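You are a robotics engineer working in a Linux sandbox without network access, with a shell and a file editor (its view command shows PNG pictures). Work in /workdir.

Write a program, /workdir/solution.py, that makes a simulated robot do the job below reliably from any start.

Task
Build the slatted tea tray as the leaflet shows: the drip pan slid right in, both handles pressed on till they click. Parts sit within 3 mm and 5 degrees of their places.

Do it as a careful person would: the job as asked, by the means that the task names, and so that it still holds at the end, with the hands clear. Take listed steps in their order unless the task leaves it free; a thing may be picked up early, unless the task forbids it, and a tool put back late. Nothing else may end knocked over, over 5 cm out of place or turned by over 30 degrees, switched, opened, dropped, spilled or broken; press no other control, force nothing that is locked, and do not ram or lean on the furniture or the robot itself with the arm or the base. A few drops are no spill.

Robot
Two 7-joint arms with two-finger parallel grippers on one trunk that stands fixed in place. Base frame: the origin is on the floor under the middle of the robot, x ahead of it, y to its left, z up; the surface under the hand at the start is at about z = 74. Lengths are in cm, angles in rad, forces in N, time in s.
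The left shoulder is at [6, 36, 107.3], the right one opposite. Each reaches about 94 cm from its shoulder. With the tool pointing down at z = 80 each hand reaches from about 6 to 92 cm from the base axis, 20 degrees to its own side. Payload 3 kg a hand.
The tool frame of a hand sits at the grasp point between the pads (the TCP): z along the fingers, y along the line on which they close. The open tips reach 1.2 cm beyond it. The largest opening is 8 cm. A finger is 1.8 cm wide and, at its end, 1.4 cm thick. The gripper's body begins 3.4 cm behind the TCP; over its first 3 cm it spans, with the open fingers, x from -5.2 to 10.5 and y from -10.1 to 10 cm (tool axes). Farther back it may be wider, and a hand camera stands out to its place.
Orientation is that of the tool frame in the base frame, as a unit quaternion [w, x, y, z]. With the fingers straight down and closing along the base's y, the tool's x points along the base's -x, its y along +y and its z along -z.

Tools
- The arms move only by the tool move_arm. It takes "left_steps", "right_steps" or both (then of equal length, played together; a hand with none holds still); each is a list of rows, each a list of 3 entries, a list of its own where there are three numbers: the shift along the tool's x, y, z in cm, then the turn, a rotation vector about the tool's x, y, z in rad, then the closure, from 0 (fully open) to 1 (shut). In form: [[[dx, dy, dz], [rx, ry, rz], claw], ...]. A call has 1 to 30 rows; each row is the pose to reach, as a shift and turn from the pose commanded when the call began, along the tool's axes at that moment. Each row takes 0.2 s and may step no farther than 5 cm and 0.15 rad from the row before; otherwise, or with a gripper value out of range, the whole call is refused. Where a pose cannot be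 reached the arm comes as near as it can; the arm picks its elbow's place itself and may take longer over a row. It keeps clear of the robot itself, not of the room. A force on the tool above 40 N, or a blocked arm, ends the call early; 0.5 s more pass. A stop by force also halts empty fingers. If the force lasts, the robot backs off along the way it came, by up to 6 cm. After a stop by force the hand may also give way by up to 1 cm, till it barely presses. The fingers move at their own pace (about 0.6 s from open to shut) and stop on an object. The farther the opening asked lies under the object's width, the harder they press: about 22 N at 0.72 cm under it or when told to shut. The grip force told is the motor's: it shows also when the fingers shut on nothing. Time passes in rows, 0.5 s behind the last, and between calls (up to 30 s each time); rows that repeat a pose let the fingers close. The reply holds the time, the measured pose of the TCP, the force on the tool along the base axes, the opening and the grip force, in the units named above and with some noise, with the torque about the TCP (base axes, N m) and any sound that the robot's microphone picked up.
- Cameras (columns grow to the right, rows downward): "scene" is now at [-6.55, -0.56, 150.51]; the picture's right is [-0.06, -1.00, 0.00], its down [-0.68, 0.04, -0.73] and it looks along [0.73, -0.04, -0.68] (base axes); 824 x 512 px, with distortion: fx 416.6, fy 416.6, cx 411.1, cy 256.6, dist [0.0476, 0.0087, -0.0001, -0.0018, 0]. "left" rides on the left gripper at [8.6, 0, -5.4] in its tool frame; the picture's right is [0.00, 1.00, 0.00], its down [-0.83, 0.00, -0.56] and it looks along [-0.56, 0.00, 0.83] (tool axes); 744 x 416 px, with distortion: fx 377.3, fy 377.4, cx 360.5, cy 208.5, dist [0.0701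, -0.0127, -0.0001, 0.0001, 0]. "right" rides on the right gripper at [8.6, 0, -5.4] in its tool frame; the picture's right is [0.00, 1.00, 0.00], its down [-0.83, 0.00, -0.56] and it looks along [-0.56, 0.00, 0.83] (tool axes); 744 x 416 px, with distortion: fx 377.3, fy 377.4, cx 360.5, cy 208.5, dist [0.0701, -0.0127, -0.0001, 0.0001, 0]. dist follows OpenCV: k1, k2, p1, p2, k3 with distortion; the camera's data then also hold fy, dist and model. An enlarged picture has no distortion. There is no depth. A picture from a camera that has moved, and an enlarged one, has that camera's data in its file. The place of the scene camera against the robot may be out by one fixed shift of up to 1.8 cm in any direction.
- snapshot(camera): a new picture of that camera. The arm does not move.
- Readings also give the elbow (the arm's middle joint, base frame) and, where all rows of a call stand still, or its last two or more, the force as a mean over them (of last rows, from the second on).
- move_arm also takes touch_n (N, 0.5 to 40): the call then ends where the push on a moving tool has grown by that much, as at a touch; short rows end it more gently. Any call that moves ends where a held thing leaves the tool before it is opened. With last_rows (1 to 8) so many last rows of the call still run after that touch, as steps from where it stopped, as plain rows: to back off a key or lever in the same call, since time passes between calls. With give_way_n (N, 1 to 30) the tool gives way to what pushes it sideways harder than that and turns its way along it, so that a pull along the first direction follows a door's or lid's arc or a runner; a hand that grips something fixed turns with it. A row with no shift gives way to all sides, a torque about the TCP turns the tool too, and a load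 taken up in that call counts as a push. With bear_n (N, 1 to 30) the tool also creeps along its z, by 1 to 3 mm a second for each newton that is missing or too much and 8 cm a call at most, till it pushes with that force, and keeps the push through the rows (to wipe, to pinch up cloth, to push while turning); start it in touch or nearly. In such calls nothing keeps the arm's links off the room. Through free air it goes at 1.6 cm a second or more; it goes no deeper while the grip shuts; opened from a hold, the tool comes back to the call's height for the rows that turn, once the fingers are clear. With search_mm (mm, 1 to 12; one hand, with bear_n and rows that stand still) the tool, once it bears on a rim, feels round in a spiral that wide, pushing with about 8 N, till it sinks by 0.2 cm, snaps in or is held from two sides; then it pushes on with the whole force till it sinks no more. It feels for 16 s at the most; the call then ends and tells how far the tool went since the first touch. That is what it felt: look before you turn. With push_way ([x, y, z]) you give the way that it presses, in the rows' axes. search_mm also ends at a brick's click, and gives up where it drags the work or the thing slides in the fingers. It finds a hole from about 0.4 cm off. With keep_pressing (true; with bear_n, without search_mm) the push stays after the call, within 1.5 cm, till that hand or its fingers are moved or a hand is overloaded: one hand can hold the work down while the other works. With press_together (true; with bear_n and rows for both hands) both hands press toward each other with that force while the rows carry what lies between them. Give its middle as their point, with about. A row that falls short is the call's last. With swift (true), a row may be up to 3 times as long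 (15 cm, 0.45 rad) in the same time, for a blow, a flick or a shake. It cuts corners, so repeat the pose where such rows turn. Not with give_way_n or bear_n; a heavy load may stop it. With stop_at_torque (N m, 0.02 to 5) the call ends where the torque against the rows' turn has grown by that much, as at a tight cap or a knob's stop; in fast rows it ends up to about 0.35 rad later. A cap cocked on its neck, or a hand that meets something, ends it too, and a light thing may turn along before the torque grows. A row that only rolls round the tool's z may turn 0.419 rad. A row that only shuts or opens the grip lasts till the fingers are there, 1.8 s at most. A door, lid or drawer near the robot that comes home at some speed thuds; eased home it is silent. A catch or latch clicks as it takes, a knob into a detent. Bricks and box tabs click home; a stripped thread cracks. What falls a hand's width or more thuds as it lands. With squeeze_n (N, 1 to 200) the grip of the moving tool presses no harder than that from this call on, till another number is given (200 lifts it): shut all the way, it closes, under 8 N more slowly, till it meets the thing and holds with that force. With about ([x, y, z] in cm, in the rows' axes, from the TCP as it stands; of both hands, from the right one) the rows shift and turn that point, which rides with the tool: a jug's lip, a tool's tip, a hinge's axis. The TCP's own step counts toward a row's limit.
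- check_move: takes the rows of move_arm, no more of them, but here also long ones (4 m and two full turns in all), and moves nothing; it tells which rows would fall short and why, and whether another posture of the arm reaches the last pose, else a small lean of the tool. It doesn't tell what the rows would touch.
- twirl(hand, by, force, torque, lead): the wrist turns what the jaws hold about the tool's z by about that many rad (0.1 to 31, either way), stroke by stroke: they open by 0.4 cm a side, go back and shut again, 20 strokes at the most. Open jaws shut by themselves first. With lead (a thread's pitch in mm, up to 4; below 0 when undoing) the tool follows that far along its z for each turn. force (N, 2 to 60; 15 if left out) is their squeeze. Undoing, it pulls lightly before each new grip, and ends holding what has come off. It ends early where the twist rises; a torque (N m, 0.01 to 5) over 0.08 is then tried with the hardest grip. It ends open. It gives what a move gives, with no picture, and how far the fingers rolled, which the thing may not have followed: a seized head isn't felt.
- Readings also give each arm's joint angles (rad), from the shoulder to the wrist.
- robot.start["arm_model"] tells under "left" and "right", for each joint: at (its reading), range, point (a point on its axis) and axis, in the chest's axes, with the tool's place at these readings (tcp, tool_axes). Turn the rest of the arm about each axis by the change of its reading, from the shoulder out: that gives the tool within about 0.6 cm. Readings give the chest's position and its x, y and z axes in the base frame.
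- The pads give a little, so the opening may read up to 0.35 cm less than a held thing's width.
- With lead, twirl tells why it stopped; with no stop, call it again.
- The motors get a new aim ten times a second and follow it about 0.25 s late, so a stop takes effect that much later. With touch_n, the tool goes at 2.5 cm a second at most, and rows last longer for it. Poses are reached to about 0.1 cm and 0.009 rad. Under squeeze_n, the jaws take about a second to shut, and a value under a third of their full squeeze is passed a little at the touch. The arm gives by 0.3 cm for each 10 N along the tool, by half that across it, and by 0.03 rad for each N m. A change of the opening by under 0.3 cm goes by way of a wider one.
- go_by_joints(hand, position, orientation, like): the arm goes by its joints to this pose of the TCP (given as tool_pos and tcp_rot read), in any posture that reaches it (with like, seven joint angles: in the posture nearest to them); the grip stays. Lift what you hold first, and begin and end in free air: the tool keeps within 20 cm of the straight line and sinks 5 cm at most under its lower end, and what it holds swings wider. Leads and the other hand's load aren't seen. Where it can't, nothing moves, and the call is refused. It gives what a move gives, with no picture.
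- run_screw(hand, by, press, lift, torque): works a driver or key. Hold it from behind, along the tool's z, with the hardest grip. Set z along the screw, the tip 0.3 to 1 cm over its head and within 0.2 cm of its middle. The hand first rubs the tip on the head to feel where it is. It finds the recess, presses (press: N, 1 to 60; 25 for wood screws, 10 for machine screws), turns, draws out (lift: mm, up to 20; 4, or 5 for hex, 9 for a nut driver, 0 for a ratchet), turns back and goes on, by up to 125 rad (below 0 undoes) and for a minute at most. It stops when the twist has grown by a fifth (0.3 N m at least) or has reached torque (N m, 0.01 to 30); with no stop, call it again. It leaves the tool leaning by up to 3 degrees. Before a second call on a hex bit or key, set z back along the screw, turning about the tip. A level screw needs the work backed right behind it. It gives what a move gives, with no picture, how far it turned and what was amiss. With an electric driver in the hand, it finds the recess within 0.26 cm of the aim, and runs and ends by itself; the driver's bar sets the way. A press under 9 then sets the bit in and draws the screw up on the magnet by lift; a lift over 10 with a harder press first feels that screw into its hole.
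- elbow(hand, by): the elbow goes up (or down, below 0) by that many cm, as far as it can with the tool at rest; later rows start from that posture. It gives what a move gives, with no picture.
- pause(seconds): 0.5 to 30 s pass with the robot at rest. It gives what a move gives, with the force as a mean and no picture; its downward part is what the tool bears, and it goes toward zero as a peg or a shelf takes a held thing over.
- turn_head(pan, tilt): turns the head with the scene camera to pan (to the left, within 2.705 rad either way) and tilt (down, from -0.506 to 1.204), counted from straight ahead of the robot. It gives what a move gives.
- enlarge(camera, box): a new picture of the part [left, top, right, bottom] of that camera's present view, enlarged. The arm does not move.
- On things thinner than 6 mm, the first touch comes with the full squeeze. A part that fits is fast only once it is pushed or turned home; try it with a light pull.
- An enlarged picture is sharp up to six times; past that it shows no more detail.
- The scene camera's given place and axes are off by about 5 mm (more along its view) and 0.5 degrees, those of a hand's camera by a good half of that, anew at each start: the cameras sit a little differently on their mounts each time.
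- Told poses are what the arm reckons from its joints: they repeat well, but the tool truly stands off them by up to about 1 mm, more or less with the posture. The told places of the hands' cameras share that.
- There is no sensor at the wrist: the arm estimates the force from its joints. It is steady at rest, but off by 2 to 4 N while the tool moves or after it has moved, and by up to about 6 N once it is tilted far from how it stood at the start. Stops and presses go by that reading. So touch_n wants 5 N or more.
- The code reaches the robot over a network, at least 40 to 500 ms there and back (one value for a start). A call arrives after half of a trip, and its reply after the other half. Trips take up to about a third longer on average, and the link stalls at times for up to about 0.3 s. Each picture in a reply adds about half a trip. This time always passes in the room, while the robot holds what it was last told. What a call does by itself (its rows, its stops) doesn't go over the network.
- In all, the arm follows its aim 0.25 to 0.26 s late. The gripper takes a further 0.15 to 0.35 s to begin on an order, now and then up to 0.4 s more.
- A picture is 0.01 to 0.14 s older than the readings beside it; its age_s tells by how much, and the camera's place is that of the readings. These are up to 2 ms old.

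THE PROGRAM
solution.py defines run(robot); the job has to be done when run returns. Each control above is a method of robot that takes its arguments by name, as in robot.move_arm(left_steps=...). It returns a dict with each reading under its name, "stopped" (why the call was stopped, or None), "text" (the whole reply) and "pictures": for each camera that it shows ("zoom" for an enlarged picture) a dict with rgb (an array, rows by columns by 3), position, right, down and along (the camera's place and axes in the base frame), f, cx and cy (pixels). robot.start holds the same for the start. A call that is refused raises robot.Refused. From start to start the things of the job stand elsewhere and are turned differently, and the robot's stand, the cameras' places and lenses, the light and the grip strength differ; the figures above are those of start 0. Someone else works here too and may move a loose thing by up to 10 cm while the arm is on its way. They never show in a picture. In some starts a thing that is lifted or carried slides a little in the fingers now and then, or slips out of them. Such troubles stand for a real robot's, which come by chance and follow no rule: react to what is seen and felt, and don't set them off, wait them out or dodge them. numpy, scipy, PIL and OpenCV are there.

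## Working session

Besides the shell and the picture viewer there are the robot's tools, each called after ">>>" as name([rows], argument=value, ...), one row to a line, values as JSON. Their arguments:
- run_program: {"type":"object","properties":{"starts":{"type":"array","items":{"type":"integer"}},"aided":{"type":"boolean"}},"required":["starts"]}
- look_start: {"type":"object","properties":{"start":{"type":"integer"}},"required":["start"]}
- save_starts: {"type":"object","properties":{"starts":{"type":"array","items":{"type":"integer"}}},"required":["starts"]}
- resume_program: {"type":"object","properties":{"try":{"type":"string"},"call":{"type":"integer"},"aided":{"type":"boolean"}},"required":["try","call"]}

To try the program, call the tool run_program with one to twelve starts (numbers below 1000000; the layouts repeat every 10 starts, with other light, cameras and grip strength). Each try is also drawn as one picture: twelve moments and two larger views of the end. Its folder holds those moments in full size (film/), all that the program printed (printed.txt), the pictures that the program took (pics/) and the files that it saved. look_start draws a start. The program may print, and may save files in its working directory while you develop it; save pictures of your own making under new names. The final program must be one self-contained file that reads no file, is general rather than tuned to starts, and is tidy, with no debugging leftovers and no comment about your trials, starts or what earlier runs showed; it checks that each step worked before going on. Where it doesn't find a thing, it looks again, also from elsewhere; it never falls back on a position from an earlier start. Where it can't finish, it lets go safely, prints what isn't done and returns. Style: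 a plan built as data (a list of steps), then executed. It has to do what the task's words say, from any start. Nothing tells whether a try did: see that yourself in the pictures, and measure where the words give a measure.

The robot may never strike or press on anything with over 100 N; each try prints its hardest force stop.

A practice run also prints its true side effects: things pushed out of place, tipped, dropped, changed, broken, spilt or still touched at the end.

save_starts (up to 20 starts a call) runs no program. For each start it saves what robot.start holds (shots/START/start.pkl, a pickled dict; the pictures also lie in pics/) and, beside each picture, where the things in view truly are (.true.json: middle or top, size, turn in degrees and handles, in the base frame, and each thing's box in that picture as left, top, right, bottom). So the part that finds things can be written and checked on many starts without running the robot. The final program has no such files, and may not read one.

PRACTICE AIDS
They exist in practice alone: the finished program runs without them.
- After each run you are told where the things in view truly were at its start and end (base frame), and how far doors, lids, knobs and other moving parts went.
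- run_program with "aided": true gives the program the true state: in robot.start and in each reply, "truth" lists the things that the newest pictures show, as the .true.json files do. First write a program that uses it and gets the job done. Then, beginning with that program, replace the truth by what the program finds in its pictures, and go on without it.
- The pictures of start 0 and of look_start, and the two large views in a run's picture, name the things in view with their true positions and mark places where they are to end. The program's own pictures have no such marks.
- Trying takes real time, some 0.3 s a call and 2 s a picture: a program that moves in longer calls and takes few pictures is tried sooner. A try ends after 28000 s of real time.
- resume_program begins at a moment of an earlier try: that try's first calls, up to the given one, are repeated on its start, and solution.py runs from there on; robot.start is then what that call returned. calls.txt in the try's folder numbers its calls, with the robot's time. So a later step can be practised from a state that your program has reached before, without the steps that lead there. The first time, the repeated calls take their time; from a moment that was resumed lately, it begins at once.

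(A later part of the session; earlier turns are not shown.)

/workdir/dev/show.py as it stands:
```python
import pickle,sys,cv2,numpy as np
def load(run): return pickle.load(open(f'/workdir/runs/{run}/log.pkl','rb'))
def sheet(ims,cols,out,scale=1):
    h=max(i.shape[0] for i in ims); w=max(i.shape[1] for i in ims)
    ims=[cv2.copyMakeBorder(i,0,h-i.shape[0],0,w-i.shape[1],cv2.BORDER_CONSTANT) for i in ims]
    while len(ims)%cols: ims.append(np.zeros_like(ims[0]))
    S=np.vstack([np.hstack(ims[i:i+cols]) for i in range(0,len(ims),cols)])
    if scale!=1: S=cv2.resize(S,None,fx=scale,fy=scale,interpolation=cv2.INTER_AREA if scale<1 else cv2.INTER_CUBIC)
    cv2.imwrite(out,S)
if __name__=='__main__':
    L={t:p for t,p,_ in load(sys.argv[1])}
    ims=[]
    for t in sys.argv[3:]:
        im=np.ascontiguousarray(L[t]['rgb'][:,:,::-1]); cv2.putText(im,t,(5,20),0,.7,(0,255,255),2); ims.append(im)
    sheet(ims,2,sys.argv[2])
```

```bash
cd /workdir && cat src/c_arms.py && cat src/d_table.py
```

```text
# ---------------------------------------------------------------- the arms
# A hand's pose has its origin at the TCP, z up the fingers and y along the line on which they
# close; its camera rides on the -x side.

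TOOL = np.diag([-1.0, 1.0, -1.0, 1.0])
TIP, WIDEST, TRAVEL_HEIGHT = 1.2, 8.0, 13.0


class Trouble(Exception):
    """Something did not go as it should, so the step has to be looked at afresh."""


def hand_boxes(opening):
    """The two fingers, which thicken toward their roots, and last the gripper's body."""
    fingers = [box(-0.95, 0.95, s * opening / 2, s * (opening / 2 + thick), low, high)
               for s in (-1, 1) for thick, low, high in ((1.4, -TIP, 0.8), (1.8, 0.8, 2.0), (2.6, 2.0, 3.4))]
    return np.array([*fingers, box(-10.5, 5.2, -10.1, 10.1, 3.4, 6.4)])


@functools.lru_cache
def hand_points(opening):
    return np.concatenate([underside(block, 0.9) for block in hand_boxes(opening)])


class Link:
    """The robot, with its latest readings."""

    def __init__(self, robot):
        self.robot, self.readings = robot, dict(robot.start)

    def call(self, control, **arguments):
        try:
            reply = getattr(self.robot, control)(**arguments)
        except self.robot.Refused as refusal:
            raise Trouble(f"{control} was refused: {refusal}") from refusal
        self.readings.update(reply)
        return reply


class Arm:
    SPAN = 71.9                 # from shoulder to wrist, stretched out
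    WRIST = 20.7, 8.8           # the wrist lies so far up the hand, and so far in toward the shoulder
    TWIST = -105.0, 190.0       # how far the hand turns from pointing outward
    RESTING = [0.0, -0.38, 0.0, 2.09, 0.0, 1.43, 0.0]
    ELBOW_OUT = [0.11, 0.38, 0.08, 2.03, -0.04, 0.74, 0.21]
    ELBOW_IN = [0.75, 0.45, -0.59, 2.02, 0.35, 0.77, -0.05]

    def __init__(self, link, side, posture):
        self.link, self.side, self.posture = link, side, posture
        self.outer = 1 if side == "left" else -1
        self.shoulder = np.array([6.0, 36.0 * self.outer, link.readings["chest position"][Z]])
        self.ready = rigid(65.0, 25.0 * self.outer, 96.0)
        self.resting, self.claw, self.held_width = False, 0.0, None
        self.mount, self.white = np.eye(4), None

    def reading(self, name):
        return self.link.readings[f"{self.side}_{name}"]

    @property
    def pose(self):
        tool = rigid(*self.reading("tool_pos"))
        tool[:3, :3] = Rotation.from_quat(np.roll(self.reading("tcp_rot"), -1)).as_matrix()
        return tool @ TOOL

    @property
    def width(self):
        return self.reading("gripper_width")

    # -- what it can reach; these take one pose or a stack of them

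    def outward(self, poses):
        way = (poses[..., :3, 3] - self.shoulder) * (1, 1, 0)
        return way / np.linalg.norm(way, axis=-1, keepdims=True)

    def bearing(self, poses):
        way = self.outward(poses)
        return np.degrees(np.arctan2(way[..., Y], way[..., X]))

    def twist(self, poses):
        middle = np.mean(self.TWIST)
        return wrap(self.outer * (self.bearing(poses) - heading(poses)) - middle) + middle

    def slack(self, poses):
        """By how much the arm could stretch farther."""
        up = poses[..., :3, 2]
        way = poses[..., :3, 3] + self.WRIST[0] * up - self.shoulder
        along = (way * up).sum(-1)
        return self.SPAN - np.hypot(along, np.sqrt((way ** 2).sum(-1) - along ** 2) - self.WRIST[1])

    def manages(self, poses, slack=0.8):
        twist, leans_back = self.twist(poses), (poses[..., :3, 2] * self.outward(poses)).sum(-1)
        return (self.slack(poses) > slack) & (twist > self.TWIST[0]) & (twist < self.TWIST[1]) & (leans_back < 0.2)

    def within_reach(self, pose, slack=0.6):
        return rigid(*(1.05 * min(0.0, self.slack(pose) - slack) * self.outward(pose))) @ pose

    # -- moving

    def line(self, start, goal, pace=4.0, pivot=np.eye(4)):
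        """Poses from start to goal, one a row, that take the pivot along a straight line."""
        first, last = (numbers(pose @ pivot) for pose in (start, goal))
        last[YAW] = first[YAW] + (self.bearing(goal) - self.bearing(start)
                                  - self.outer * (self.twist(goal) - self.twist(start)))
        turns = np.abs(last - first)[ROLL:].sum() / min(7.5, 3.0 + 2.0 * pace)
        rows = int(max(np.linalg.norm((last - first)[:ROLL]) / pace, turns)) + 1
        return [self.within_reach(rigid(*values) @ inv(pivot), 0.2) for values in np.linspace(first, last, rows + 1)[1:]]

    def play(self, poses, **options):
        """Go through the poses; tells why the arm was stopped, if it was."""
        base = self.pose
        for first in range(0, len(poses), 22):
            steps = [TOOL @ inv(base) @ pose @ TOOL for pose in poses[first:first + 22]]
            rows = [[step[:3, 3].tolist(), Rotation.from_matrix(step[:3, :3]).as_rotvec().tolist(), self.claw]
                    for step in steps]
            stopped = self.link.call("move_arm", **{f"{self.side}_steps": rows}, **options)["stopped"]
            if self.held_width and self.width < self.held_width - 0.5:
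                self.held_width = None
                raise Trouble("the part slipped out of the fingers")
            if stopped:
                return stopped
            base = poses[first + len(rows) - 1]
        return None

    def feel(self, *goals, pace=0.5, **options):
        """Go through the goals in straight lines; tells why the arm was stopped, if it was."""
        stops = [self.pose, *goals]
        return self.play([pose for a, b in zip(stops, goals) for pose in self.line(a, b, pace)], **options)

    def move(self, *goals, pace=4.0, **options):
        self.arrive(goals[-1], self.feel(*goals, pace=pace, **options))

    def arrive(self, goal, stopped):
        miss = inv(goal) @ self.pose
        if stopped or np.linalg.norm(miss[:3, 3]) > 1.0 or Rotation.from_matrix(miss[:3, :3]).magnitude() > 0.07:
            raise Trouble(f"the {self.side} hand did not get there ({stopped or 'it fell short'})")

    def set_opening(self, opening):
        """The fingers go to this opening with the next rows."""
        self.claw, self.held_width = float(1.0 - opening / WIDEST), None

    def open(self, opening):
        self.set_opening(opening)
        self.play([self.pose])

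    def shut_on(self, width):
        self.open(0.0)
        if not width - 0.3 < self.width < width + 0.15:
            raise Trouble(f"the fingers shut to {self.width:.2f} cm on what should be {width} cm wide")
        self.held_width = self.width

    def _swing(self, goal, posture):
        turn = np.roll(Rotation.from_matrix((goal @ TOOL)[:3, :3]).as_quat(), 1)
        reply = self.link.call("go_by_joints", hand=self.side, position=goal[:3, 3].tolist(),
                               orientation=turn.tolist(), like=posture)
        self.arrive(goal, reply["stopped"])

    def travel(self, goal, height):
        """Take the empty hand to the goal by way of that height."""
        if self.resting:
            self._swing(self.ready, self.posture)
            self.resting = False
        ways = [raised(pose, height - pose[Z, 3]) for pose in (self.pose, goal) if pose[Z, 3] < height - 0.5]
        self.move(*ways, goal)

    def rest(self, height):
        """Draw the hand back, out of the scene camera's way."""
        if not self.resting:
            if self.pose[Z, 3] < self.ready[Z, 3] + 2.0:
                self.travel(self.ready, height)
            self._swing(rigid(50.0, 37.0 * self.outer, 122.0), self.RESTING)
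            self.resting = True

    def look(self):
        picture = self.link.call("snapshot", camera=self.side)["pictures"][self.side]
        view = View(picture, self.mount, white=self.white, fingers=[(self.pose, hand_boxes(self.width)[:-1])])
        self.white = view.white
        return view


# ---------------------------------------------------------------- where to grip and where to put things

@dataclass(eq=False)
class Grip:
    """A way to hold a part: the hand's pose in the part's axes, as it comes to it and as it holds it."""
    taking: np.ndarray
    held: np.ndarray
    width: float
    opening: float
    cost: float


def grips_at(spot, width, opening, cost=0.0, pitches=(0,), rolls=(0,)):
    """Grips with the fingertips at the spot, either way round, upright or leaning."""
    return [Grip(spot @ rigid(yaw=yaw, pitch=pitch, roll=roll) @ rigid(z=TIP),
                 spot @ rigid(yaw=yaw, pitch=pitch) @ rigid(z=TIP),
                 width, opening, cost + abs(pitch) / 20 + abs(roll) / 15)
            for yaw in (0, 180) for pitch in pitches for roll in rolls]


def bar_grips(tips, width, offsets=(), pitches=(0,)):
    return [grip for x in (0.0, *offsets, *np.negative(offsets))
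            for grip in grips_at(rigid(x=x, z=tips), width, 2.6, abs(x) / 5, pitches, (0, -9, 9))]


PAN_SEAT = rigid(y=-8.6, z=FLOOR_TOP)
PAN_START = rigid(y=-16.6) @ PAN_SEAT
KNOB_SIDE, FRAME_TOLL = 2.2, 1.2
LEANS = 0, -10, 10, -18, 18, 26, 33
PANEL_GRIPS = [Grip(pose, pose, 1.2, 2.6, 0.0) for pose in (rigid(z=1.8, yaw=yaw) @ rigid(x=KNOB_SIDE) for yaw in (0, 180))]
PINCHES = [grip for x in (-KNOB_SIDE, KNOB_SIDE) for grip in grips_at(rigid(x, -8.0, 1.9), 2.4, 4.2)]
BACK_WALL, FRONT_WALL = (grips_at(rigid(y=y, z=3.25), 1.2, 3.2) for y in (7.4, -7.4))
FITTING_GRIPS = {
    "pan": PANEL_GRIPS,
    "bearer": bar_grips(0.65, 1.3),
    "dark slat": bar_grips(0.7, 1.3),
    "pale slat": bar_grips(0.7, 1.3),
    "handle": bar_grips(1.7, 1.4),
}
SHIFTING_GRIPS = {
    "pan": PANEL_GRIPS + [grip for spot in (rigid(y=15.15), rigid(7.8, 6.0, yaw=90), rigid(-7.8, 6.0, yaw=90))
                          for grip in grips_at(raised(spot, 0.45), 0.1, 2.4, 1.0)],
    "bearer": bar_grips(0.65, 1.3, (2.8, 5.6), LEANS),
    "dark slat": bar_grips(0.7, 1.3, (2.0, 4.0, 5.5), LEANS),
    "pale slat": bar_grips(0.7, 1.3, (2.0, 4.0, 5.5), LEANS),
    "handle": bar_grips(1.7, 1.4, (), LEANS),
}


@dataclass
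class Move:
    """One part carried from where it lies to a new place on the table."""
    part: Part
    goal: np.ndarray
    arm: Arm = None
    grip: Grip = None
    cost: float = np.inf


class Table:
    """What lies where, as last seen."""

    def __init__(self, ground, top, leaflet, frame, fitted, loose):
        self.ground, self.top, self.leaflet = ground, top, ndimage.binary_dilation(leaflet, iterations=9)
        self.frame, self.fitted, self.loose = frame, fitted, loose
        self._heights = {}

    def heights(self, without=None):
        """A map of the z that a hand has to stay above, were that part not there."""
        if without not in self._heights:
            gone = [without, *(self.fitted if without is self.frame else ())]
            heights = self.ground.level + 30.0 * self.leaflet
            for part in (part for part in [self.frame, *self.fitted, *self.loose] if part not in gone):
                for block in part.shape.boxes:
                    points = carry(part.pose, corners(block + [[-0.25, -0.25, 0], [0.25, 0.25, 0]]))
                    heights = np.maximum(heights, points[:, Z].max() * self.ground.cells(hull(points)))
            self._heights[without] = heights
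        return self._heights[without]

    def clearance(self, points, without=None):
        return (points[..., Z] - self.ground.under(self.heights(without), points)).min(-1)

    def has_room(self, hands, opening, part=None):
        return self.clearance(carry(hands, hand_points(opening)), part) > 0.15

    def usable(self, arm, part, grips):
        """The grips by which the arm can take the part as it lies, best first."""
        hands = ((grip, part.pose @ grip.taking) for grip in sorted(grips, key=lambda grip: grip.cost))
        return [grip for grip, hand in hands if arm.manages(hand) and self.has_room(hand, grip.opening, part)]

    def places(self, step, turn):
        """Poses all over the part of the table that the hands reach."""
        x, y, yaw = np.mgrid[55:86:step, -52:30:step, 0:360:turn].reshape(3, -1)
        poses = np.tile(np.eye(4), (len(x), 1, 1))
        poses[:, :3, :3] = Rotation.from_euler("z", yaw[:, None], degrees=True).as_matrix()
        poses[:, :3, 3] = np.c_[x, y, np.full(len(x), self.ground.level)]
        return poses

    def best_move(self, part, goals, costs, arms, grips):
        """The cheapest way to take the part to one of the goals with one grip."""
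        best, order = Move(part, None), np.argsort(costs)
        goals, costs = goals[order], costs[order]
        for arm in arms:
            for grip in self.usable(arm, part, grips):
                hands = goals[costs + grip.cost < best.cost] @ grip.held
                managed = np.flatnonzero(arm.manages(hands, 1.2))[:300]
                for k in managed[self.has_room(hands[managed], grip.opening, part)][:1]:
                    best = Move(part, goals[k], arm, grip, costs[k] + grip.cost)
        return best

    def free_place(self, part, arms, keep_free=None):
        """A move of the part to free ground, if possible where the first of the arms can grip it for fitting."""
        taken = (self.heights(part) > self.ground.level) | (False if keep_free is None else keep_free)
        gaps = ndimage.distance_transform_edt(~taken) * self.ground.STEP
        inland = ndimage.distance_transform_edt(self.top) * self.ground.STEP
        goals = self.places(1.5, 15.0)
        goals = goals[(self.ground.under(np.minimum(gaps, inland), goals[:, :3, 3]) > 2.4)
                      & ((apart(goals, part.pose) > 2.0) | (turn_between(goals, part.pose) > 20.0))]
        points = carry(goals, underside(part.shape.bounds, 1.5))
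        gap, edge = (self.ground.under(cells, points).min(1) for cells in (gaps, inland))
        fits = (gap > 1.2) & (edge > 1.0)
        goals, gap, edge = goals[fits], gap[fits], edge[fits]
        handy = np.zeros(len(goals), bool)
        for grip in (grip for grip in FITTING_GRIPS[part.kind] if not grip.cost):
            managed = arms[0].manages(goals @ grip.held, 2.2) & ~handy
            handy[managed] = self.has_room(goals[managed] @ grip.held, grip.opening + 1.0, part)
        costs = (0.02 * apart(goals, part.pose) + 0.004 * turn_between(goals, part.pose) + by_the_door(goals)
                 + 0.6 * np.maximum(3.8 - gap, 0) + 0.3 * np.maximum(4.0 - edge, 0)
                 + ~handy * (5.0 + 0.2 * np.maximum(5.0 - arms[0].slack(goals), 0)))
        return self.best_move(part, goals, costs, arms, SHIFTING_GRIPS[part.kind])

    def frame_site(self, arms, grips, room, costs_at):
        """Where the frame should stand: its move there, and the loose parts that lie in its room.

        room: boxes in the frame's axes that have to be free; costs_at(poses, strict) rates each
        pose for the work that is to be done there.
        """
        marks = np.zeros(self.top.shape, int)
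        for bit, part in enumerate(self.loose):
            marks |= self.ground.cells(part.outline()) * (1 << bit)
        sound = ndimage.binary_erosion(self.top, iterations=8) & ~self.leaflet
        pan = sum(1 << bit for bit, part in enumerate(self.loose) if part.kind == "pan")
        tolls = [1.5 if any(self.usable(arm, part, SHIFTING_GRIPS[part.kind]) for arm in arms) else 20.0
                 for part in self.loose]

        def rate(poses, strict):
            costs = costs_at(poses, strict)
            poses, costs = poses[np.isfinite(costs)], costs[np.isfinite(costs)]
            grown = 0.8 * strict * np.array([[-1, -1, 0], [1, 1, 0]])
            under = [carry(poses, underside(block + grown, 1.2)) for block in room]
            met = [np.bitwise_or.reduce(self.ground.under(marks, points), axis=1) for points in under]
            costs = costs + np.where(self.ground.under(sound, under[0]).all(1) & (met[0] & pan == 0), 0, np.inf)
            met = np.bitwise_or.reduce(met) & ~pan
            blockers = met[:, None] >> np.arange(len(self.loose)) & 1
            return poses, costs + blockers @ tolls, blockers

        _, staying, blockers = rate(self.frame.pose[None], False)
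        move = Move(self.frame, self.frame.pose, cost=min(staying, default=np.inf))
        if move.cost > FRAME_TOLL:
            poses, costs, in_the_way = rate(self.places(1.5, 10.0), True)
            costs += FRAME_TOLL + 0.01 * apart(poses, self.frame.pose) + 0.002 * turn_between(poses, self.frame.pose)
            other = self.best_move(self.frame, poses, costs, arms[:1], grips)
            if other.cost < move.cost:
                move, blockers = other, in_the_way[(poses == other.goal).all((1, 2))]
        if not np.isfinite(move.cost):
            raise Trouble("there is no place for the frame")
        return move, [part for part, met in zip(self.loose, blockers[0]) if met]


def by_the_door(hands):
    """A cost for work far to the right, where the forearm comes close to the door post."""
    return 0.15 * np.maximum(-38.0 - hands[..., Y, 3], 0.0)
```

```bash
cd /workdir && cat src/e_job.py
```

```text
# ---------------------------------------------------------------- the job

FRAME_ROOM = box(-11.3, 11.3, -8.7, 8.7, 0, 0)
FINGER_ROOM = box(-13.6, 13.6, -13.0, 11.0, 0, 0)
PAN_ROOM = box(-9.4, 9.4, -28.5, -8.0, 0, 0)
ATTEMPTS = 6


@dataclass(eq=False)
class Step:
    name: str
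    kind: str
    seat: np.ndarray        # the part's place, in the frame's axes
    method: object


class Job:
    def __init__(self, robot, plan):
        self.link, self.plan, self.done = Link(robot), plan, []
        self.right, self.left = Arm(self.link, "right", Arm.ELBOW_IN), Arm(self.link, "left", Arm.ELBOW_OUT)
        self.arms = [self.right, self.left]
        self.level, self.scene_shift = 74.0, np.zeros(3)
        self.frame = self.table = self.top = self.leaflet = None

    @property
    def fitted(self):
        return [Part(step.kind, self.frame.pose @ step.seat) for step in self.done]

    def travel(self, arm, goal):
        for other in self.arms:
            if other is not arm:
                other.rest(self.level + TRAVEL_HEIGHT)
        arm.travel(goal, self.level + TRAVEL_HEIGHT)

    # -- looking

    def scene(self, pan=-0.13):
        """The whole table, seen by the head camera with the arms out of the way."""
        for arm in self.arms:
            arm.rest(self.level + TRAVEL_HEIGHT)
        if abs(self.link.readings["head pan, tilt"][0] - pan) > 0.01 or self.frame is None:
            self.link.call("turn_head", pan=pan, tilt=0.72)
        wide = View(self.link.call("snapshot", camera="scene")["pictures"]["scene"])
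        spots = wide.pixels(corners(box(50, 104, -62, 38, self.level, self.level)))
        area = np.r_[spots.min(0).clip(0), np.minimum(spots.max(0), wide.size - 1)].astype(int).tolist()
        picture = self.link.call("enlarge", camera="scene", box=area)["pictures"]["zoom"]
        return Ground(View(picture, shift=self.scene_shift), self.level)

    def viewpoint(self, arm, target, twist, distance):
        """A pose from which the arm's camera looks at the target."""
        yaw = arm.bearing(target) - arm.outer * twist
        aim = rigid(*target[:3, 3], yaw=yaw) @ rigid(8.6 - 0.56 * distance, 0, 0.83 * distance - 5.4)
        return arm.within_reach(aim, 2.5)

    def get_bearings(self):
        """Find the frame, and learn from it the table's height and how the cameras sit."""
        ground, arm = self.scene(), self.right
        fits = [either_way(ground.view, Part("frame", pose), 2.0) for pose in guess_frame(ground)]
        if not fits:
            raise Trouble("the frame is not to be seen")
        rough = frame = max(fits, key=lambda fit: fit[1].score)[0]
        views = []
        across = wrap(2 * (arm.twist(frame.pose) + 90.0)) / 2
        for twist in (0.0, -80.0, 80.0, 160.0, across):
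            self.travel(arm, self.viewpoint(arm, raised(frame.pose, 3.0), twist, 30.0 if twist == 0 else 25.0))
            views.append(arm.look())
            if len(views) == 1:
                frame = either_way(views[0], frame, 3.5)[0]
        frame = slot_side([ground.view, *views], frame)
        self.level = self.touch_frame(frame)
        start = raised(frame.pose, self.level - frame.pose[Z, 3])

        def placed(v):
            return start @ rigid(v[6], v[7], yaw=v[8])

        values = adjust(views, frame.shape, lambda view, v: inv(view.told @ rigid(*v[:6])) @ placed(v),
                        [0.4] * 3 + [0.4] * 3 + [0.6, 0.6, 1.0], reaches=(12, 9, 6, 4, 3, 2, 2))
        arm.mount, frame = rigid(*values[:6]), Part("frame", placed(values))
        for view in views:
            view.pose = view.told @ arm.mount
        if np.median([likeness(view, frame.shape, frame.pose).score for view in views]) < 0.65:
            raise Trouble("the hand camera does not show the frame where it should be")
        shifted = rigid(*(frame.pose - rough.pose)[:3, 3]) @ ground.view.told
        values = adjust([ground.view], frame.shape, lambda view, v: inv(rigid(*v) @ shifted) @ frame.pose,
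                        [1.5, 1.0, 1.5], reaches=(5, 4, 3, 2, 2))
        self.scene_shift = values + (shifted - ground.view.told)[:3, 3]
        self.frame = frame

    def touch_frame(self, frame):
        """The table's height, felt with the fingertips on the nearest wall of the frame."""
        arm = self.right
        spots = [frame.pose @ rigid(x, y, WALL_TOP + TIP, yaw=yaw) for x in (-6.0, 0.0, 6.0) for y in (-7.4, 7.4)
                 for yaw in (0, 180)]
        spot = max(spots, key=lambda pose: arm.slack(pose) - 0.1 * abs(arm.twist(pose)))
        return self.tap(spot) - TIP - WALL_TOP

    def tap(self, spot, force=6.0):
        """Bring the shut fingertips down on a spot; gives the TCP's height at the touch."""
        arm = self.right
        arm.set_opening(0.0)
        self.travel(arm, raised(spot, 1.6))
        if not arm.feel(raised(spot, -1.0), pace=0.15, touch_n=force):
            raise Trouble("the fingertips met nothing")
        height = arm.pose[Z, 3]
        arm.move(raised(spot, 3.0))
        return height

    def locate_frame(self, view, within, extra=()):
        blockers = [*extra, *(part.solid() for part in self.fitted)]
        frame, like = fit_lying(view, self.frame, within, blockers, turn=3.0 * within)
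        if like.edges < 0.55:
            raise Trouble("the frame is not where it was")
        self.frame = frame

    def survey(self):
        """See afresh where the frame and the loose parts lie."""
        ground = self.scene()
        try:
            self.locate_frame(ground.view, 1.5)
        except Trouble:
            poses = guess_frame(ground)
            if not poses:
                raise
            self.frame = Part("frame", poses[0] @ rigid(yaw=180 * (turn_between(poses[0], self.frame.pose) > 90)))
            self.locate_frame(ground.view, 2.0)
        wanted = collections.Counter(step.kind for step in self.plan if step not in self.done)
        loose = find_loose(ground, wanted, [self.frame, *self.fitted])
        if self.top is None:
            self.top, self.leaflet = ground.top_and_leaflet([self.frame, *loose])
        self.table = Table(ground, self.top, self.leaflet, self.frame, self.fitted, loose)

    # -- picking up and putting down

    def pick(self, arm, part, grip):
        """Take the part after a last look at it; gives the part as it then lies."""
        arm.set_opening(grip.opening)
        self.travel(arm, arm.within_reach(raised(part.pose @ grip.taking, 7.5)))
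        others = [other.solid() for other in [self.frame, *self.fitted] if part is not self.table.frame]
        seen, like = fit_lying(arm.look(), part, 1.0, others, turn=5.0)
        if like.score < 0.6:
            raise Trouble(f"the {part.kind} is no longer where it was")
        goal = seen.pose @ grip.taking
        arm.move(raised(goal, 2.6))
        arm.move(goal, pace=0.6, touch_n=10.0)
        arm.shut_on(grip.width)
        return seen

    def convey(self, arm, part, grip, goal):
        """Carry the held part to the goal, just high enough to pass over what lies on the way."""
        pivot = inv(grip.held) @ rigid(*part.shape.bounds.mean(0))
        start = arm.pose
        end = raised(goal @ grip.held, start[Z, 3] - (goal @ grip.held)[Z, 3])
        points = np.r_[hand_points(2.0), carry(inv(grip.held), underside(
            part.shape.bounds + [[-0.8, -0.8, 0], [0.8, 0.8, 0]], 0.9))]
        way = np.array(arm.line(start, end, 1.0, pivot))
        lift = max(1.2 - self.table.clearance(carry(way, points), part), (goal @ grip.held - start)[Z, 3])
        if lift > 16.0:
            raise Trouble(f"the {part.kind} cannot pass the leaflet")
        high = [raised(pose, lift) for pose in (start, end)]
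        arm.move(high[0], pace=1.2)
        arm.arrive(high[1], arm.play(arm.line(arm.pose, high[1], 2.2, pivot)))

    def shift(self, move):
        arm, part, grip = move.arm, move.part, move.grip
        print(f"moving the {part.kind} with the {arm.side} hand")
        self.pick(arm, part, grip)
        self.convey(arm, part, grip, move.goal)
        arm.move(raised(move.goal @ grip.held, 1.0), pace=1.2)
        arm.feel(move.goal @ grip.held, pace=0.3, touch_n=10.0)
        arm.open(grip.opening)
        if part is self.table.frame:
            self.frame = Part("frame", move.goal)
        self.survey()

    def rake(self, part):
        """Draw a bar that is out of every grip's reach nearer, with a fingertip behind it."""
        arm = max(self.arms, key=lambda arm: arm.slack(part.pose))
        end = part.shape.bounds[1, X] - 1.9
        spot = max((part.pose @ rigid(x=x) for x in (-end, end)), key=arm.slack)
        hook = rigid(*spot[:3, 3], yaw=arm.bearing(spot) + 180) @ rigid(-1.7, 0, 1.5, pitch=38) @ rigid(z=TIP)
        hook = arm.within_reach(hook, 0.3)
        arm.set_opening(0.0)
        self.travel(arm, raised(hook, 3.0))
        arm.feel(hook, pace=0.3, touch_n=6.0)
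        arm.feel(rigid(*(-6.0 * arm.outward(hook))) @ arm.pose, pace=0.6, touch_n=12.0)
        self.survey()

    def set_aside(self, parts, keep_free=None):
        """Take whichever of the parts is easiest to move to free ground."""
        move = min((self.table.free_place(part, self.arms, keep_free) for part in parts), key=lambda move: move.cost)
        far = [part for part in parts if part.kind != "pan" and max(arm.slack(part.pose) for arm in self.arms) < 0]
        if move.grip:
            self.shift(move)
        elif far:
            self.rake(far[0])
        else:
            raise Trouble(f"the {parts[0].kind} cannot be moved from where it lies")

    def fetch(self, kind):
        """A part of this kind that lies handy for the right hand, and the grips for it."""
        for _ in range(5):
            parts = [part for part in self.table.loose if part.kind == kind]
            if not parts:
                raise Trouble(f"no {kind} is to be seen")
            for part in sorted(parts, key=lambda part: apart(part.pose, self.frame.pose)):
                grips = self.table.usable(self.right, part, FITTING_GRIPS[kind])
                if grips:
                    return part, grips
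            self.set_aside(parts)
        raise Trouble(f"no {kind} could be brought within reach")

    def stand_frame(self, room, costs_at):
        """Bring the frame to where the next work on it can be done, and clear its room."""
        for _ in range(8):
            grips = BACK_WALL + (PINCHES if self.done else FRONT_WALL)
            move, blockers = self.table.frame_site(self.arms, grips, room, costs_at)
            if blockers:
                outlines = (hull(carry(move.goal, corners(block))) for block in room)
                self.set_aside(blockers, np.any([self.table.ground.cells(o) for o in outlines], axis=0))
            elif move.grip:
                self.shift(move)
            else:
                return
        raise Trouble("the frame could not be brought to its place")

    def sliding_costs(self, poses, strict):
        arm, slack = self.right, 2.5 if strict else 1.2
        pans = [part for part in self.table.loose if part.kind == "pan"]
        grips = [grip for pan in pans for grip in self.table.usable(arm, pan, PANEL_GRIPS)] or PANEL_GRIPS
        fine = np.any([arm.manages(poses @ PAN_START @ grip.held, slack) & arm.manages(poses @ PAN_SEAT @ grip.held, slack)
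                       for grip in grips], axis=0)
        fine &= self.table.ground.under(self.top, (poses @ PAN_START @ rigid(y=3.0))[:, :3, 3])
        return np.where(fine, by_the_door(poses @ PAN_START), np.inf)

    def laying_costs(self, poses, strict):
        seats = np.array([poses @ step.seat @ rigid(z=2.0) for step in self.plan if step.kind != "pan"])
        slack = self.right.slack(seats).min(0)
        return np.where(slack > (2.5 if strict else 1.2), by_the_door(seats).max(0) + 0.15 * np.maximum(5 - slack, 0), np.inf)

    # -- fitting

    def bring(self, step, above):
        """Fetch the step's part and hold it at the pose above (in its seat's axes).

        Gives its seat, turned the way that the part is held, and the hand's pose in the part's axes.
        """
        arm = self.right
        part, grips = self.fetch(step.kind)
        ways = [(grip, step.seat @ rigid(yaw=yaw)) for grip in grips
                for yaw in (0, 180) if yaw == 0 or part.kind != "pan"]
        ways = [(grip, seat) for grip, seat in ways if arm.manages(self.frame.pose @ seat @ above @ grip.held)]
        if not ways:
            raise Trouble(f"the {part.kind} cannot be turned the way that it has to go in")
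        grip, seat = min(ways, key=lambda way: way[0].cost + 0.003 * (
            abs(arm.twist(part.pose @ way[0].held) - 30) + 2 * abs(arm.twist(self.frame.pose @ way[1] @ way[0].held) - 20)))
        self.pick(arm, part, grip)
        if part.kind != "pan" and grip.held[X, X] < 0:
            seat, held = seat @ rigid(yaw=180), rigid(yaw=180) @ grip.held
        else:
            held = grip.held
        goal = self.frame.pose @ seat @ above
        self.convey(arm, part, grip, goal @ held @ inv(grip.held))
        arm.move(goal @ held, pace=1.2)
        view = arm.look()
        pose = search(view, part.shape, arm.pose @ inv(held), {X: 0.8, Z: 0.5, PITCH: 8.0})
        pose = refine(view, part.shape, pose, {X: 0.3, Y: 0.1, Z: 0.2, ROLL: 1.0, PITCH: 2.0, YAW: 0.7})
        if likeness(view, part.shape, pose).edges < 0.5:
            raise Trouble(f"the {part.kind} is not in the fingers as it should be")
        self.locate_frame(view, 0.8, [(pose, part.shape.boxes)])
        return self.frame.pose @ seat, inv(pose) @ arm.pose

    def slide_in(self, step):
        arm = self.right
        self.fetch("pan")
        self.stand_frame([FRAME_ROOM, PAN_ROOM], self.sliding_costs)
        seat, held = self.bring(step, rigid(y=-13.0, z=7.5))

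        def at(y, z):
            return seat @ rigid(y=y, z=z) @ held

        arm.move(at(-16.0, 7.5), at(-16.0, 0.8), pace=1.2)
        arm.move(at(-15.2, -0.1), at(-13.2, 0.4), at(-12.0, 0.15), pace=0.3, touch_n=12.0)
        arm.move(at(-3.6, 0.1), pace=0.6, touch_n=12.0)
        arm.open(2.6)
        self.pinch_home()

    def pinch_home(self):
        """Squeeze the pan's front against the frame's wall, which takes it right in."""
        arm = self.right
        self.travel(arm, self.viewpoint(arm, self.frame.pose @ rigid(y=-6.0, z=3.0), 0.0, 24.0))
        self.locate_frame(arm.look(), 2.0)
        pinch = max((self.frame.pose @ grip.held for grip in PINCHES),
                    key=lambda pose: min(arm.slack(pose), 4.0) - 0.02 * abs(arm.twist(pose)))
        wide = rigid(*(-1.9 * self.frame.pose[:3, Y])) @ pinch
        arm.set_opening(WIDEST)
        self.travel(arm, raised(wide, 4.5))
        arm.move(wide, pinch, pace=0.6, touch_n=12.0)
        arm.shut_on(2.4)
        arm.open(4.2)

    def lower_in(self, step):
        """A bearer goes in by one corner first, which finds the pocket's end and side for it."""
        arm = self.right
        self.stand_frame([FRAME_ROOM, FINGER_ROOM], self.laying_costs)
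        seat, held = self.bring(step, rigid(x=-4.0, z=7.0))
        rim = WALL_TOP - POCKET_FLOOR

        def at(x, y, z, roll, pitch):
            return seat @ rigid(x, y, rim + z) @ tilted((-9.69, -0.65, 0), roll=roll, pitch=pitch) @ held

        arm.move(at(0.2, 0.25, 4.4, 0, 0), at(0.2, 0.25, 1.6, 15, -2.5), at(0.2, 0.25, 0.5, 15, -2.5), pace=1.0)
        arm.move(at(0.2, 0.25, -0.22, 15, -2.5), at(-0.16, 0.25, -0.22, 15, -2.5), at(-0.16, 0.25, -0.24, 15, 0),
                 at(-0.16, -0.15, -0.26, 15, 0), at(-0.16, -0.22, -0.35, 0, 0), pace=0.15)
        arm.feel(at(-0.14, -0.2, -rim - 0.1, 0, 0), pace=0.3, touch_n=8.0)
        arm.open(2.2)

    def lay_in(self, step):
        """A slat is let go between the walls and jogged by the loose fingers till it drops into its notches."""
        arm = self.right
        self.stand_frame([FRAME_ROOM, FINGER_ROOM], self.laying_costs)
        seat, held = self.bring(step, rigid(x=-2.0, z=5.5))

        def at(x, y, z, pitch=0.0):
            return seat @ rigid(x, y, SLAT_HEIGHT + z) @ tilted((-6.7, 0, 0), pitch=pitch) @ held

        arm.move(at(0.25, 0, 2.0, -3.5), at(0.25, 0, 0.5, -3.5), pace=1.0)
        arm.move(at(0.25, 0, -0.4, -3.5), at(-0.12, 0, -0.4, -3.5), at(-0.12, 0, -0.55), pace=0.15)
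        arm.open(1.65)
        arm.move(*(at(-0.12, y, -0.5) for y in (0.4, -0.4, 0.5, -0.5, 0.0)), pace=0.25)

    def press_on(self, step):
        arm = self.right
        self.stand_frame([FRAME_ROOM, FINGER_ROOM], self.laying_costs)
        seat, held = self.bring(step, rigid(x=-1.0, z=4.5))
        arm.move(raised(seat, 2.5) @ held, raised(seat, 1.4) @ held, pace=0.6)
        arm.play([arm.pose], bear_n=15.0, search_mm=4.0)
        arm.open(2.6)

    def inspect(self, step):
        """Check in a picture that the part sits in its seat."""
        arm = self.right
        seat = self.frame.pose @ step.seat
        arm.set_opening(min(arm.width, 4.2))
        arm.move(raised(arm.pose, 4.0))
        arm.set_opening(WIDEST)
        self.travel(arm, self.viewpoint(arm, raised(seat, 1.0), 0.0, 21.0))
        view = arm.look()
        self.locate_frame(view, 1.0, [(seat, SHAPES[step.kind].boxes)])
        seat, others = self.frame.pose @ step.seat, [part.solid() for part in [self.frame, *self.fitted]]
        pose = refine(view, SHAPES[step.kind], seat, {X: 0.2, Y: 0.2, Z: 0.2, PITCH: 1.0, YAW: 1.0}, others)
        like = likeness(view, SHAPES[step.kind], pose, others)
        print(step.name, numbers(inv(seat) @ pose).round(2), like)
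        return True

    def carry_out(self, step):
        for _ in range(ATTEMPTS):
            try:
                if self.frame is None:
                    self.get_bearings()
                self.survey()
                step.method(self, step)
                if self.inspect(step):
                    self.done.append(step)
                    return True
            except Trouble as trouble:
                print(f"{step.name}: {trouble}")
                raise
        return False


SLAT_LEVEL = POCKET_FLOOR + NOTCH_FLOOR
PLAN = [
    Step("drip pan", "pan", PAN_SEAT, Job.slide_in),
    Step("back bearer", "bearer", rigid(y=BEARER_Y, z=POCKET_FLOOR), Job.lower_in),
    Step("front bearer", "bearer", rigid(y=-BEARER_Y, z=POCKET_FLOOR), Job.lower_in),
    *(Step(f"{kind} in notch {k + 1}", kind, rigid(x=NOTCH_X[k], z=SLAT_LEVEL, yaw=90), Job.lay_in)
      for kind, notches in (("dark slat", (0, 2, 4)), ("pale slat", (1, 3, 5))) for k in notches),
    Step("left handle", "handle", rigid(x=-DOWEL_X, z=WALL_TOP, yaw=90), Job.press_on),
    Step("right handle", "handle", rigid(x=DOWEL_X, z=WALL_TOP, yaw=90), Job.press_on),
]


def run(robot):
    job = Job(robot, PLAN)
    for step in PLAN:
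        if not job.carry_out(step):
            break
    for arm in job.arms:
        arm.rest(job.level + TRAVEL_HEIGHT)
```

View /workdir/start0/pics/000_scene.png

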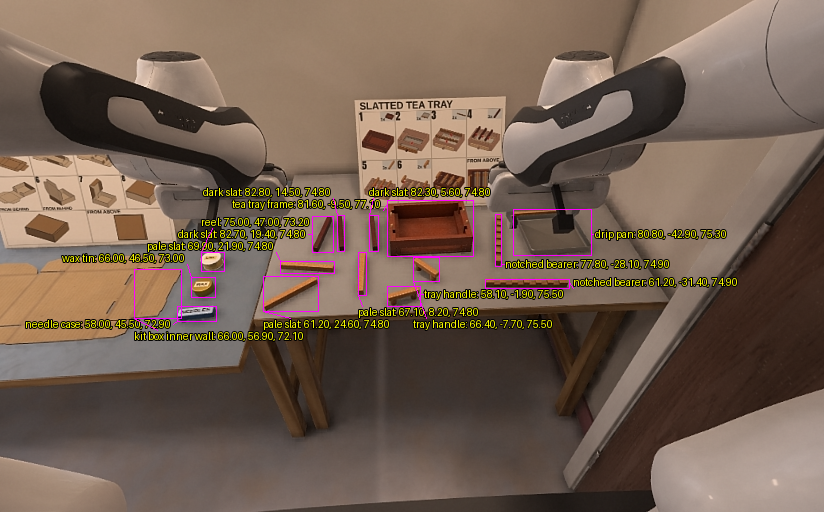

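```bash
cd /workdir && cat dev/ov.py && cat runs/007_start0/log.txt | cut -c1-260 | head -70; ls runs/007_start0 runs/007_start0/pics | head -60
```

```text
# usage: ov.py RUN n[,n..] [scale] [cols] : pictures of calls n with the fits drawn (n+ 'r' raw, 'c' colour maps)
import sys,glob,json,pickle; sys.path.insert(0,'dev')
from show import sheet
for f in sorted(glob.glob('/workdir/src/*.py')): exec(open(f).read())
np.set_printoptions(precision=2,suppress=True,linewidth=200)
def rec(run): return pickle.load(open(f'/workdir/runs/{run}/rec.pkl','rb'))
def picture(run,R,n):
    c=[r for r in R if r[0]=='call' and r[1]==n][0]; (cam,p),=c[4]['pictures'].items()
    calls=[r[1] for r in R if r[0]=='call' and r[4].get('pictures')]; fs=[f for f in sorted(glob.glob(f'/workdir/runs/{run}/pics/*.png'),key=lambda f:int(f.split('/')[-1].split('_')[0])) if '/000_' not in f]
    f=fs[len(fs)-len(calls)+calls.index(n)]
    return dict(p,rgb=cv2.imread(f)[:,:,::-1].copy())
def view(run,R,n):
    fits=[r for r in R if r[0]=='fit' and r[1]==n]; p=picture(run,R,n)
    v=View(p,white=fits[0][7] if fits else None,fingers=fits[0][6] if fits else ())
    if fits: v.pose=fits[-1][4]
    return v,p,fits
if __name__=='__main__':
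    run=sys.argv[1];R=rec(run);ims=[]
    for t in sys.argv[2].split(','):
        v,p,fits=view(run,R,int(t.rstrip('rc')));im=p['rgb'][:,:,::-1].copy()
        if t[-1]=='c': im=(np.dstack([v.wood[k] for k in('dark','frame','pale')])*255).astype(np.uint8)
        im=cv2.resize(im,None,fx=2,fy=2,interpolation=cv2.INTER_CUBIC)
        last={}
        for f in fits: last[f[2] if v.fingers else len(last)]=f
        for f in (last.values() if t[-1]!='r' else ()):
            if not v.fingers and sum(f[8][:3])<2.1: continue
            for u,w in Edges(v,SHAPES[f[2]],inv(v.pose)@f[3],f[5]).pixels: cv2.circle(im,(int(2*u+1),int(2*w+1)),1,(255,255,0) if f[2]=='frame' else (0,255,0),-1)
        cv2.putText(im,t,(5,40),0,1.4,(0,255,255),3);ims.append(im)
    sheet(ims,int(sys.argv[4]) if len(sys.argv)>4 else 2,'/workdir/pics/a.png',float(sys.argv[3]) if len(sys.argv)>3 else .5)
1 r go_b 0  [ 50.03 -37.07 121.99   0.11  -0.11  -0.  ] w 8.01 F [-1.0, 0.3, -2.0] t 1.8 
2 l go_b 0  [ 50.02  37.05 122.01  -0.11  -0.11   0.11] w 8.01 F [-2.0, -1.4, -2.0] t 3.6 
3 r turn 0 {'pan': -0.13, 'tilt': 0.72} [ 50.01 -36.99 121.98   0.     0.     0.  ] w 8.01 F [-0.4, -0.3, -0.4] t 5.1 
4 snapshot scene
5 enlarge scene
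6 r go_b 0  [ 65.03 -25.    96.03  -0.23   0.23  -0.12] w 8.01 F [0.2, 1.5, 0.3] t 10.2 
7 r move 5  [ 76.33 -12.6   96.55   0.21  -0.15  18.42] w 8.01 F [0.6, 0.6, -0.7] t 12.3  right joints allow a turn about the tool's z of: [2.443, -3.84]
8 snapshot right
   fit 8 frame [ 81.9   -9.37  74.     0.     0.   -88.89] [0.94 0.93 0.82] 1054
   fit 8 frame [81.9  -9.37 74.    0.    0.   91.11] [0.88 0.65 0.82] 999
9 r move 11  [ 77.52  -5.38  92.36   0.26   0.02 -60.57] w 8.01 F [0.2, 1.0, -0.5] t 16.9  right joints allow a turn about the tool's z of: [0.873, -5.236]
10 snapshot right
11 r move 22  [ 81.05 -15.24  92.43   0.09   0.07  99.66] w 8.01 F [0.5, 1.5, -0.9] t 22.9  right joints allow a turn about the tool's z of: [3.84, -2.269]
12 snapshot right
13 r move 11  [ 79.79 -11.91  92.29   0.     0.   178.97] w 8.01 F [0.0, 1.2, -0.5] t 26.8  right joints allow a turn about the tool's z of: [5.061, -0.873]
14 snapshot right
15 r move 22  [76.79 -9.69 92.29 -0.1   0.13 16.55] w 8.01 F [1.3, 2.8, 0.5] t 32.9  right joints allow a turn about the tool's z of: [2.269, -3.84]
16 r move 2  [76.52 -9.51 92.43 -0.12 -0.11  1.6 ] w 8.01 F [-0.5, 1.6, -0.2] t 34.2  right joints allow a turn about the tool's z of: [2.094, -4.189]
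17 snapshot right
18 r move 14  [ 74.58 -15.5   81.95   0.08  -0.08  91.46] w 0.0 F [0.6, 1.5, 1.7] t 38.7  right joints allow a turn about the tool's z of: [3.84, -2.618]
19 r move 18 {'touch_n': 6.0} [ 74.6  -15.47  80.54   0.16  -0.    91.46] w 0.0 F [0.5, 1.3, -0.1] t 42.4 stopped in row 13 (right hand): the force on the tool changed by as much as was asked; the commanded pose now lies on the row's line, as far along as the 
20 r move 1  [ 74.66 -15.58  83.3    0.16  -0.    90.89] w 0.0 F [-0.3, 0.9, 0.4] t 43.5  right joints allow a turn about the tool's z of: [3.84, -2.618]
   fit 8 frame [ 81.67  -9.43  74.14   0.     0.   -88.9 ] [0.89 0.93 0.82] 1054
   fit 10 frame [ 81.67  -9.43  74.14   0.     0.   -88.9 ] [0.98 0.97 0.82] 946
   fit 12 frame [ 81.67  -9.43  74.14   0.     0.   -88.9 ] [0.96 0.7  0.28] 867
   fit 14 frame [ 81.67  -9.43  74.14   0.     0.   -88.9 ] [0.85 0.99 0.97] 740
   fit 17 frame [ 81.67  -9.43  74.14   0.     0.   -88.9 ] [0.93 0.91 0.82] 1056
   bearings level 74.14 mount [ 0.07 -0.04 -0.23  0.14 -0.08 -0.01] shift [ 0.21  0.7  -2.21] frame [ 81.67  -9.43  74.14   0.     0.   -88.9 ]
21 r move 14  [ 64.89 -24.91  96.02   0.    -0.46  -0.11] w 0.0 F [0.5, 0.6, -0.1] t 48.0  right joints allow a turn about the tool's z of: [2.443, -3.84]
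22 r go_b 0  [ 50.01 -37.04 122.03   0.11  -0.     0.11] w 0.0 F [0.8, 1.6, 0.5] t 50.5 
23 snapshot scene
24 enlarge scene
   survey frame [ 81.65  -9.42 -89.  ] pale s[61,25,127] dark s[83,14,6] pale s[70,22,81] bearer[61,-31,86] pale s[67,8,-1] bearer[78,-28,168] pan[87,-43,92] dark s[82,6,4] dark s[83,19,169] handle[66,-8,42] handle[58,-2,107]
## 24 moving the pan with the right hand
25 r go_b 0  [ 65.02 -24.98  95.96  -0.     0.11  -0.11] w 0.0 F [0.7, 0.0, 0.5] t 57.9 
26 r move 14  [ 72.   -43.44  83.33  -0.09  -0.24  92.43] w 2.42 F [-0.2, 1.5, 0.4] t 61.8  right joints allow a turn about the tool's z of: [4.363, -2.443]
27 snapshot right
   fit 27 pan [ 87.09 -42.71  74.14   0.     0.    92.9 ] [0.95 0.92 0.89] 100
28 r move 2  [ 71.98 -43.5   78.35   0.01   0.32  92.75] w 2.42 F [1.3, 1.5, 1.0] t 63.9  right joints allow a turn about the tool's z of: [4.363, -2.443]
29 r move 5 {'touch_n': 10.0} [ 71.91 -43.45  75.88  -0.    -0.16  93.4 ] w 2.42 F [0.2, 1.1, 0.7] t 65.9  right joints allow a turn about the tool's z of: [4.363, -2.443]
30 r move 1  [ 71.9  -43.45  75.88  -0.    -0.16  93.32] w 0.28 F [-0.3, 1.1, 0.1] t 67.5  right joints allow a turn about the tool's z of: [4.363, -2.443]
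## 30 drip pan: the fingers shut to 0.28 cm on what should be 0.1 cm wide
Traceback (most recent call last):
  File "solution.py", line 1320, in run
    try: _run(_Rob(robot))
         ~~~~^^^^^^^^^^^^^
  File "solution.py", line 1272, in run
    if not job.carry_out(step):
           ~~~~~~~~~~~~~^^^^^^
  File "solution.py", line 1247, in carry_out
    step.method(self, step)
    ~~~~~~~~~~~^^^^^^^^^^^^
  File "solution.py", line 1160, in slide_in
    self.fetch("pan")
    ~~~~~~~~~~^^^^^^^
  File "solution.py", line 1095, in fetch
    self.set_aside(parts)
    ~~~~~~~~~~~~~~^^^^^^^
  File "solution.py", line 1079, in set_aside
    self.shift(move)
    ~~~~~~~~~~^^^^^^
  File "solution.py", line 1052, in shift
    self.pick(arm, part, grip)
    ~~~~~~~~~^^^^^^^^^^^^^^^^^
  File "solution.py", line 1031, in pick
    arm.shut_on(grip.width)
    ~~~~~~~~~~~^^^^^^^^^^^^
  File "solution.py", line 681, in shut_on
    raise Trouble(f"the fingers shut to {self.width:.2f} cm on what should be {width} cm wide")
<run_path>.Trouble: the fingers shut to 0.28 cm on what should be 0.1 cm wide
runs/007_start0:
calls.txt
film
film.png
log.txt
pics
printed.txt
rec.pkl
solution.py

runs/007_start0/pics:
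000_left.json
000_left.png
000_right.json
000_right.png
000_scene.json
000_scene.png
005_scene.json
005_scene.png
006_zoom.json
006_zoom.png
010_right.json
010_right.png
012_right.json
012_right.png
016_right.json
016_right.png
018_right.json
018_right.png
022_right.json
022_right.png
030_scene.json
030_scene.png
031_zoom.json
031_zoom.png
035_right.json
035_right.png
```

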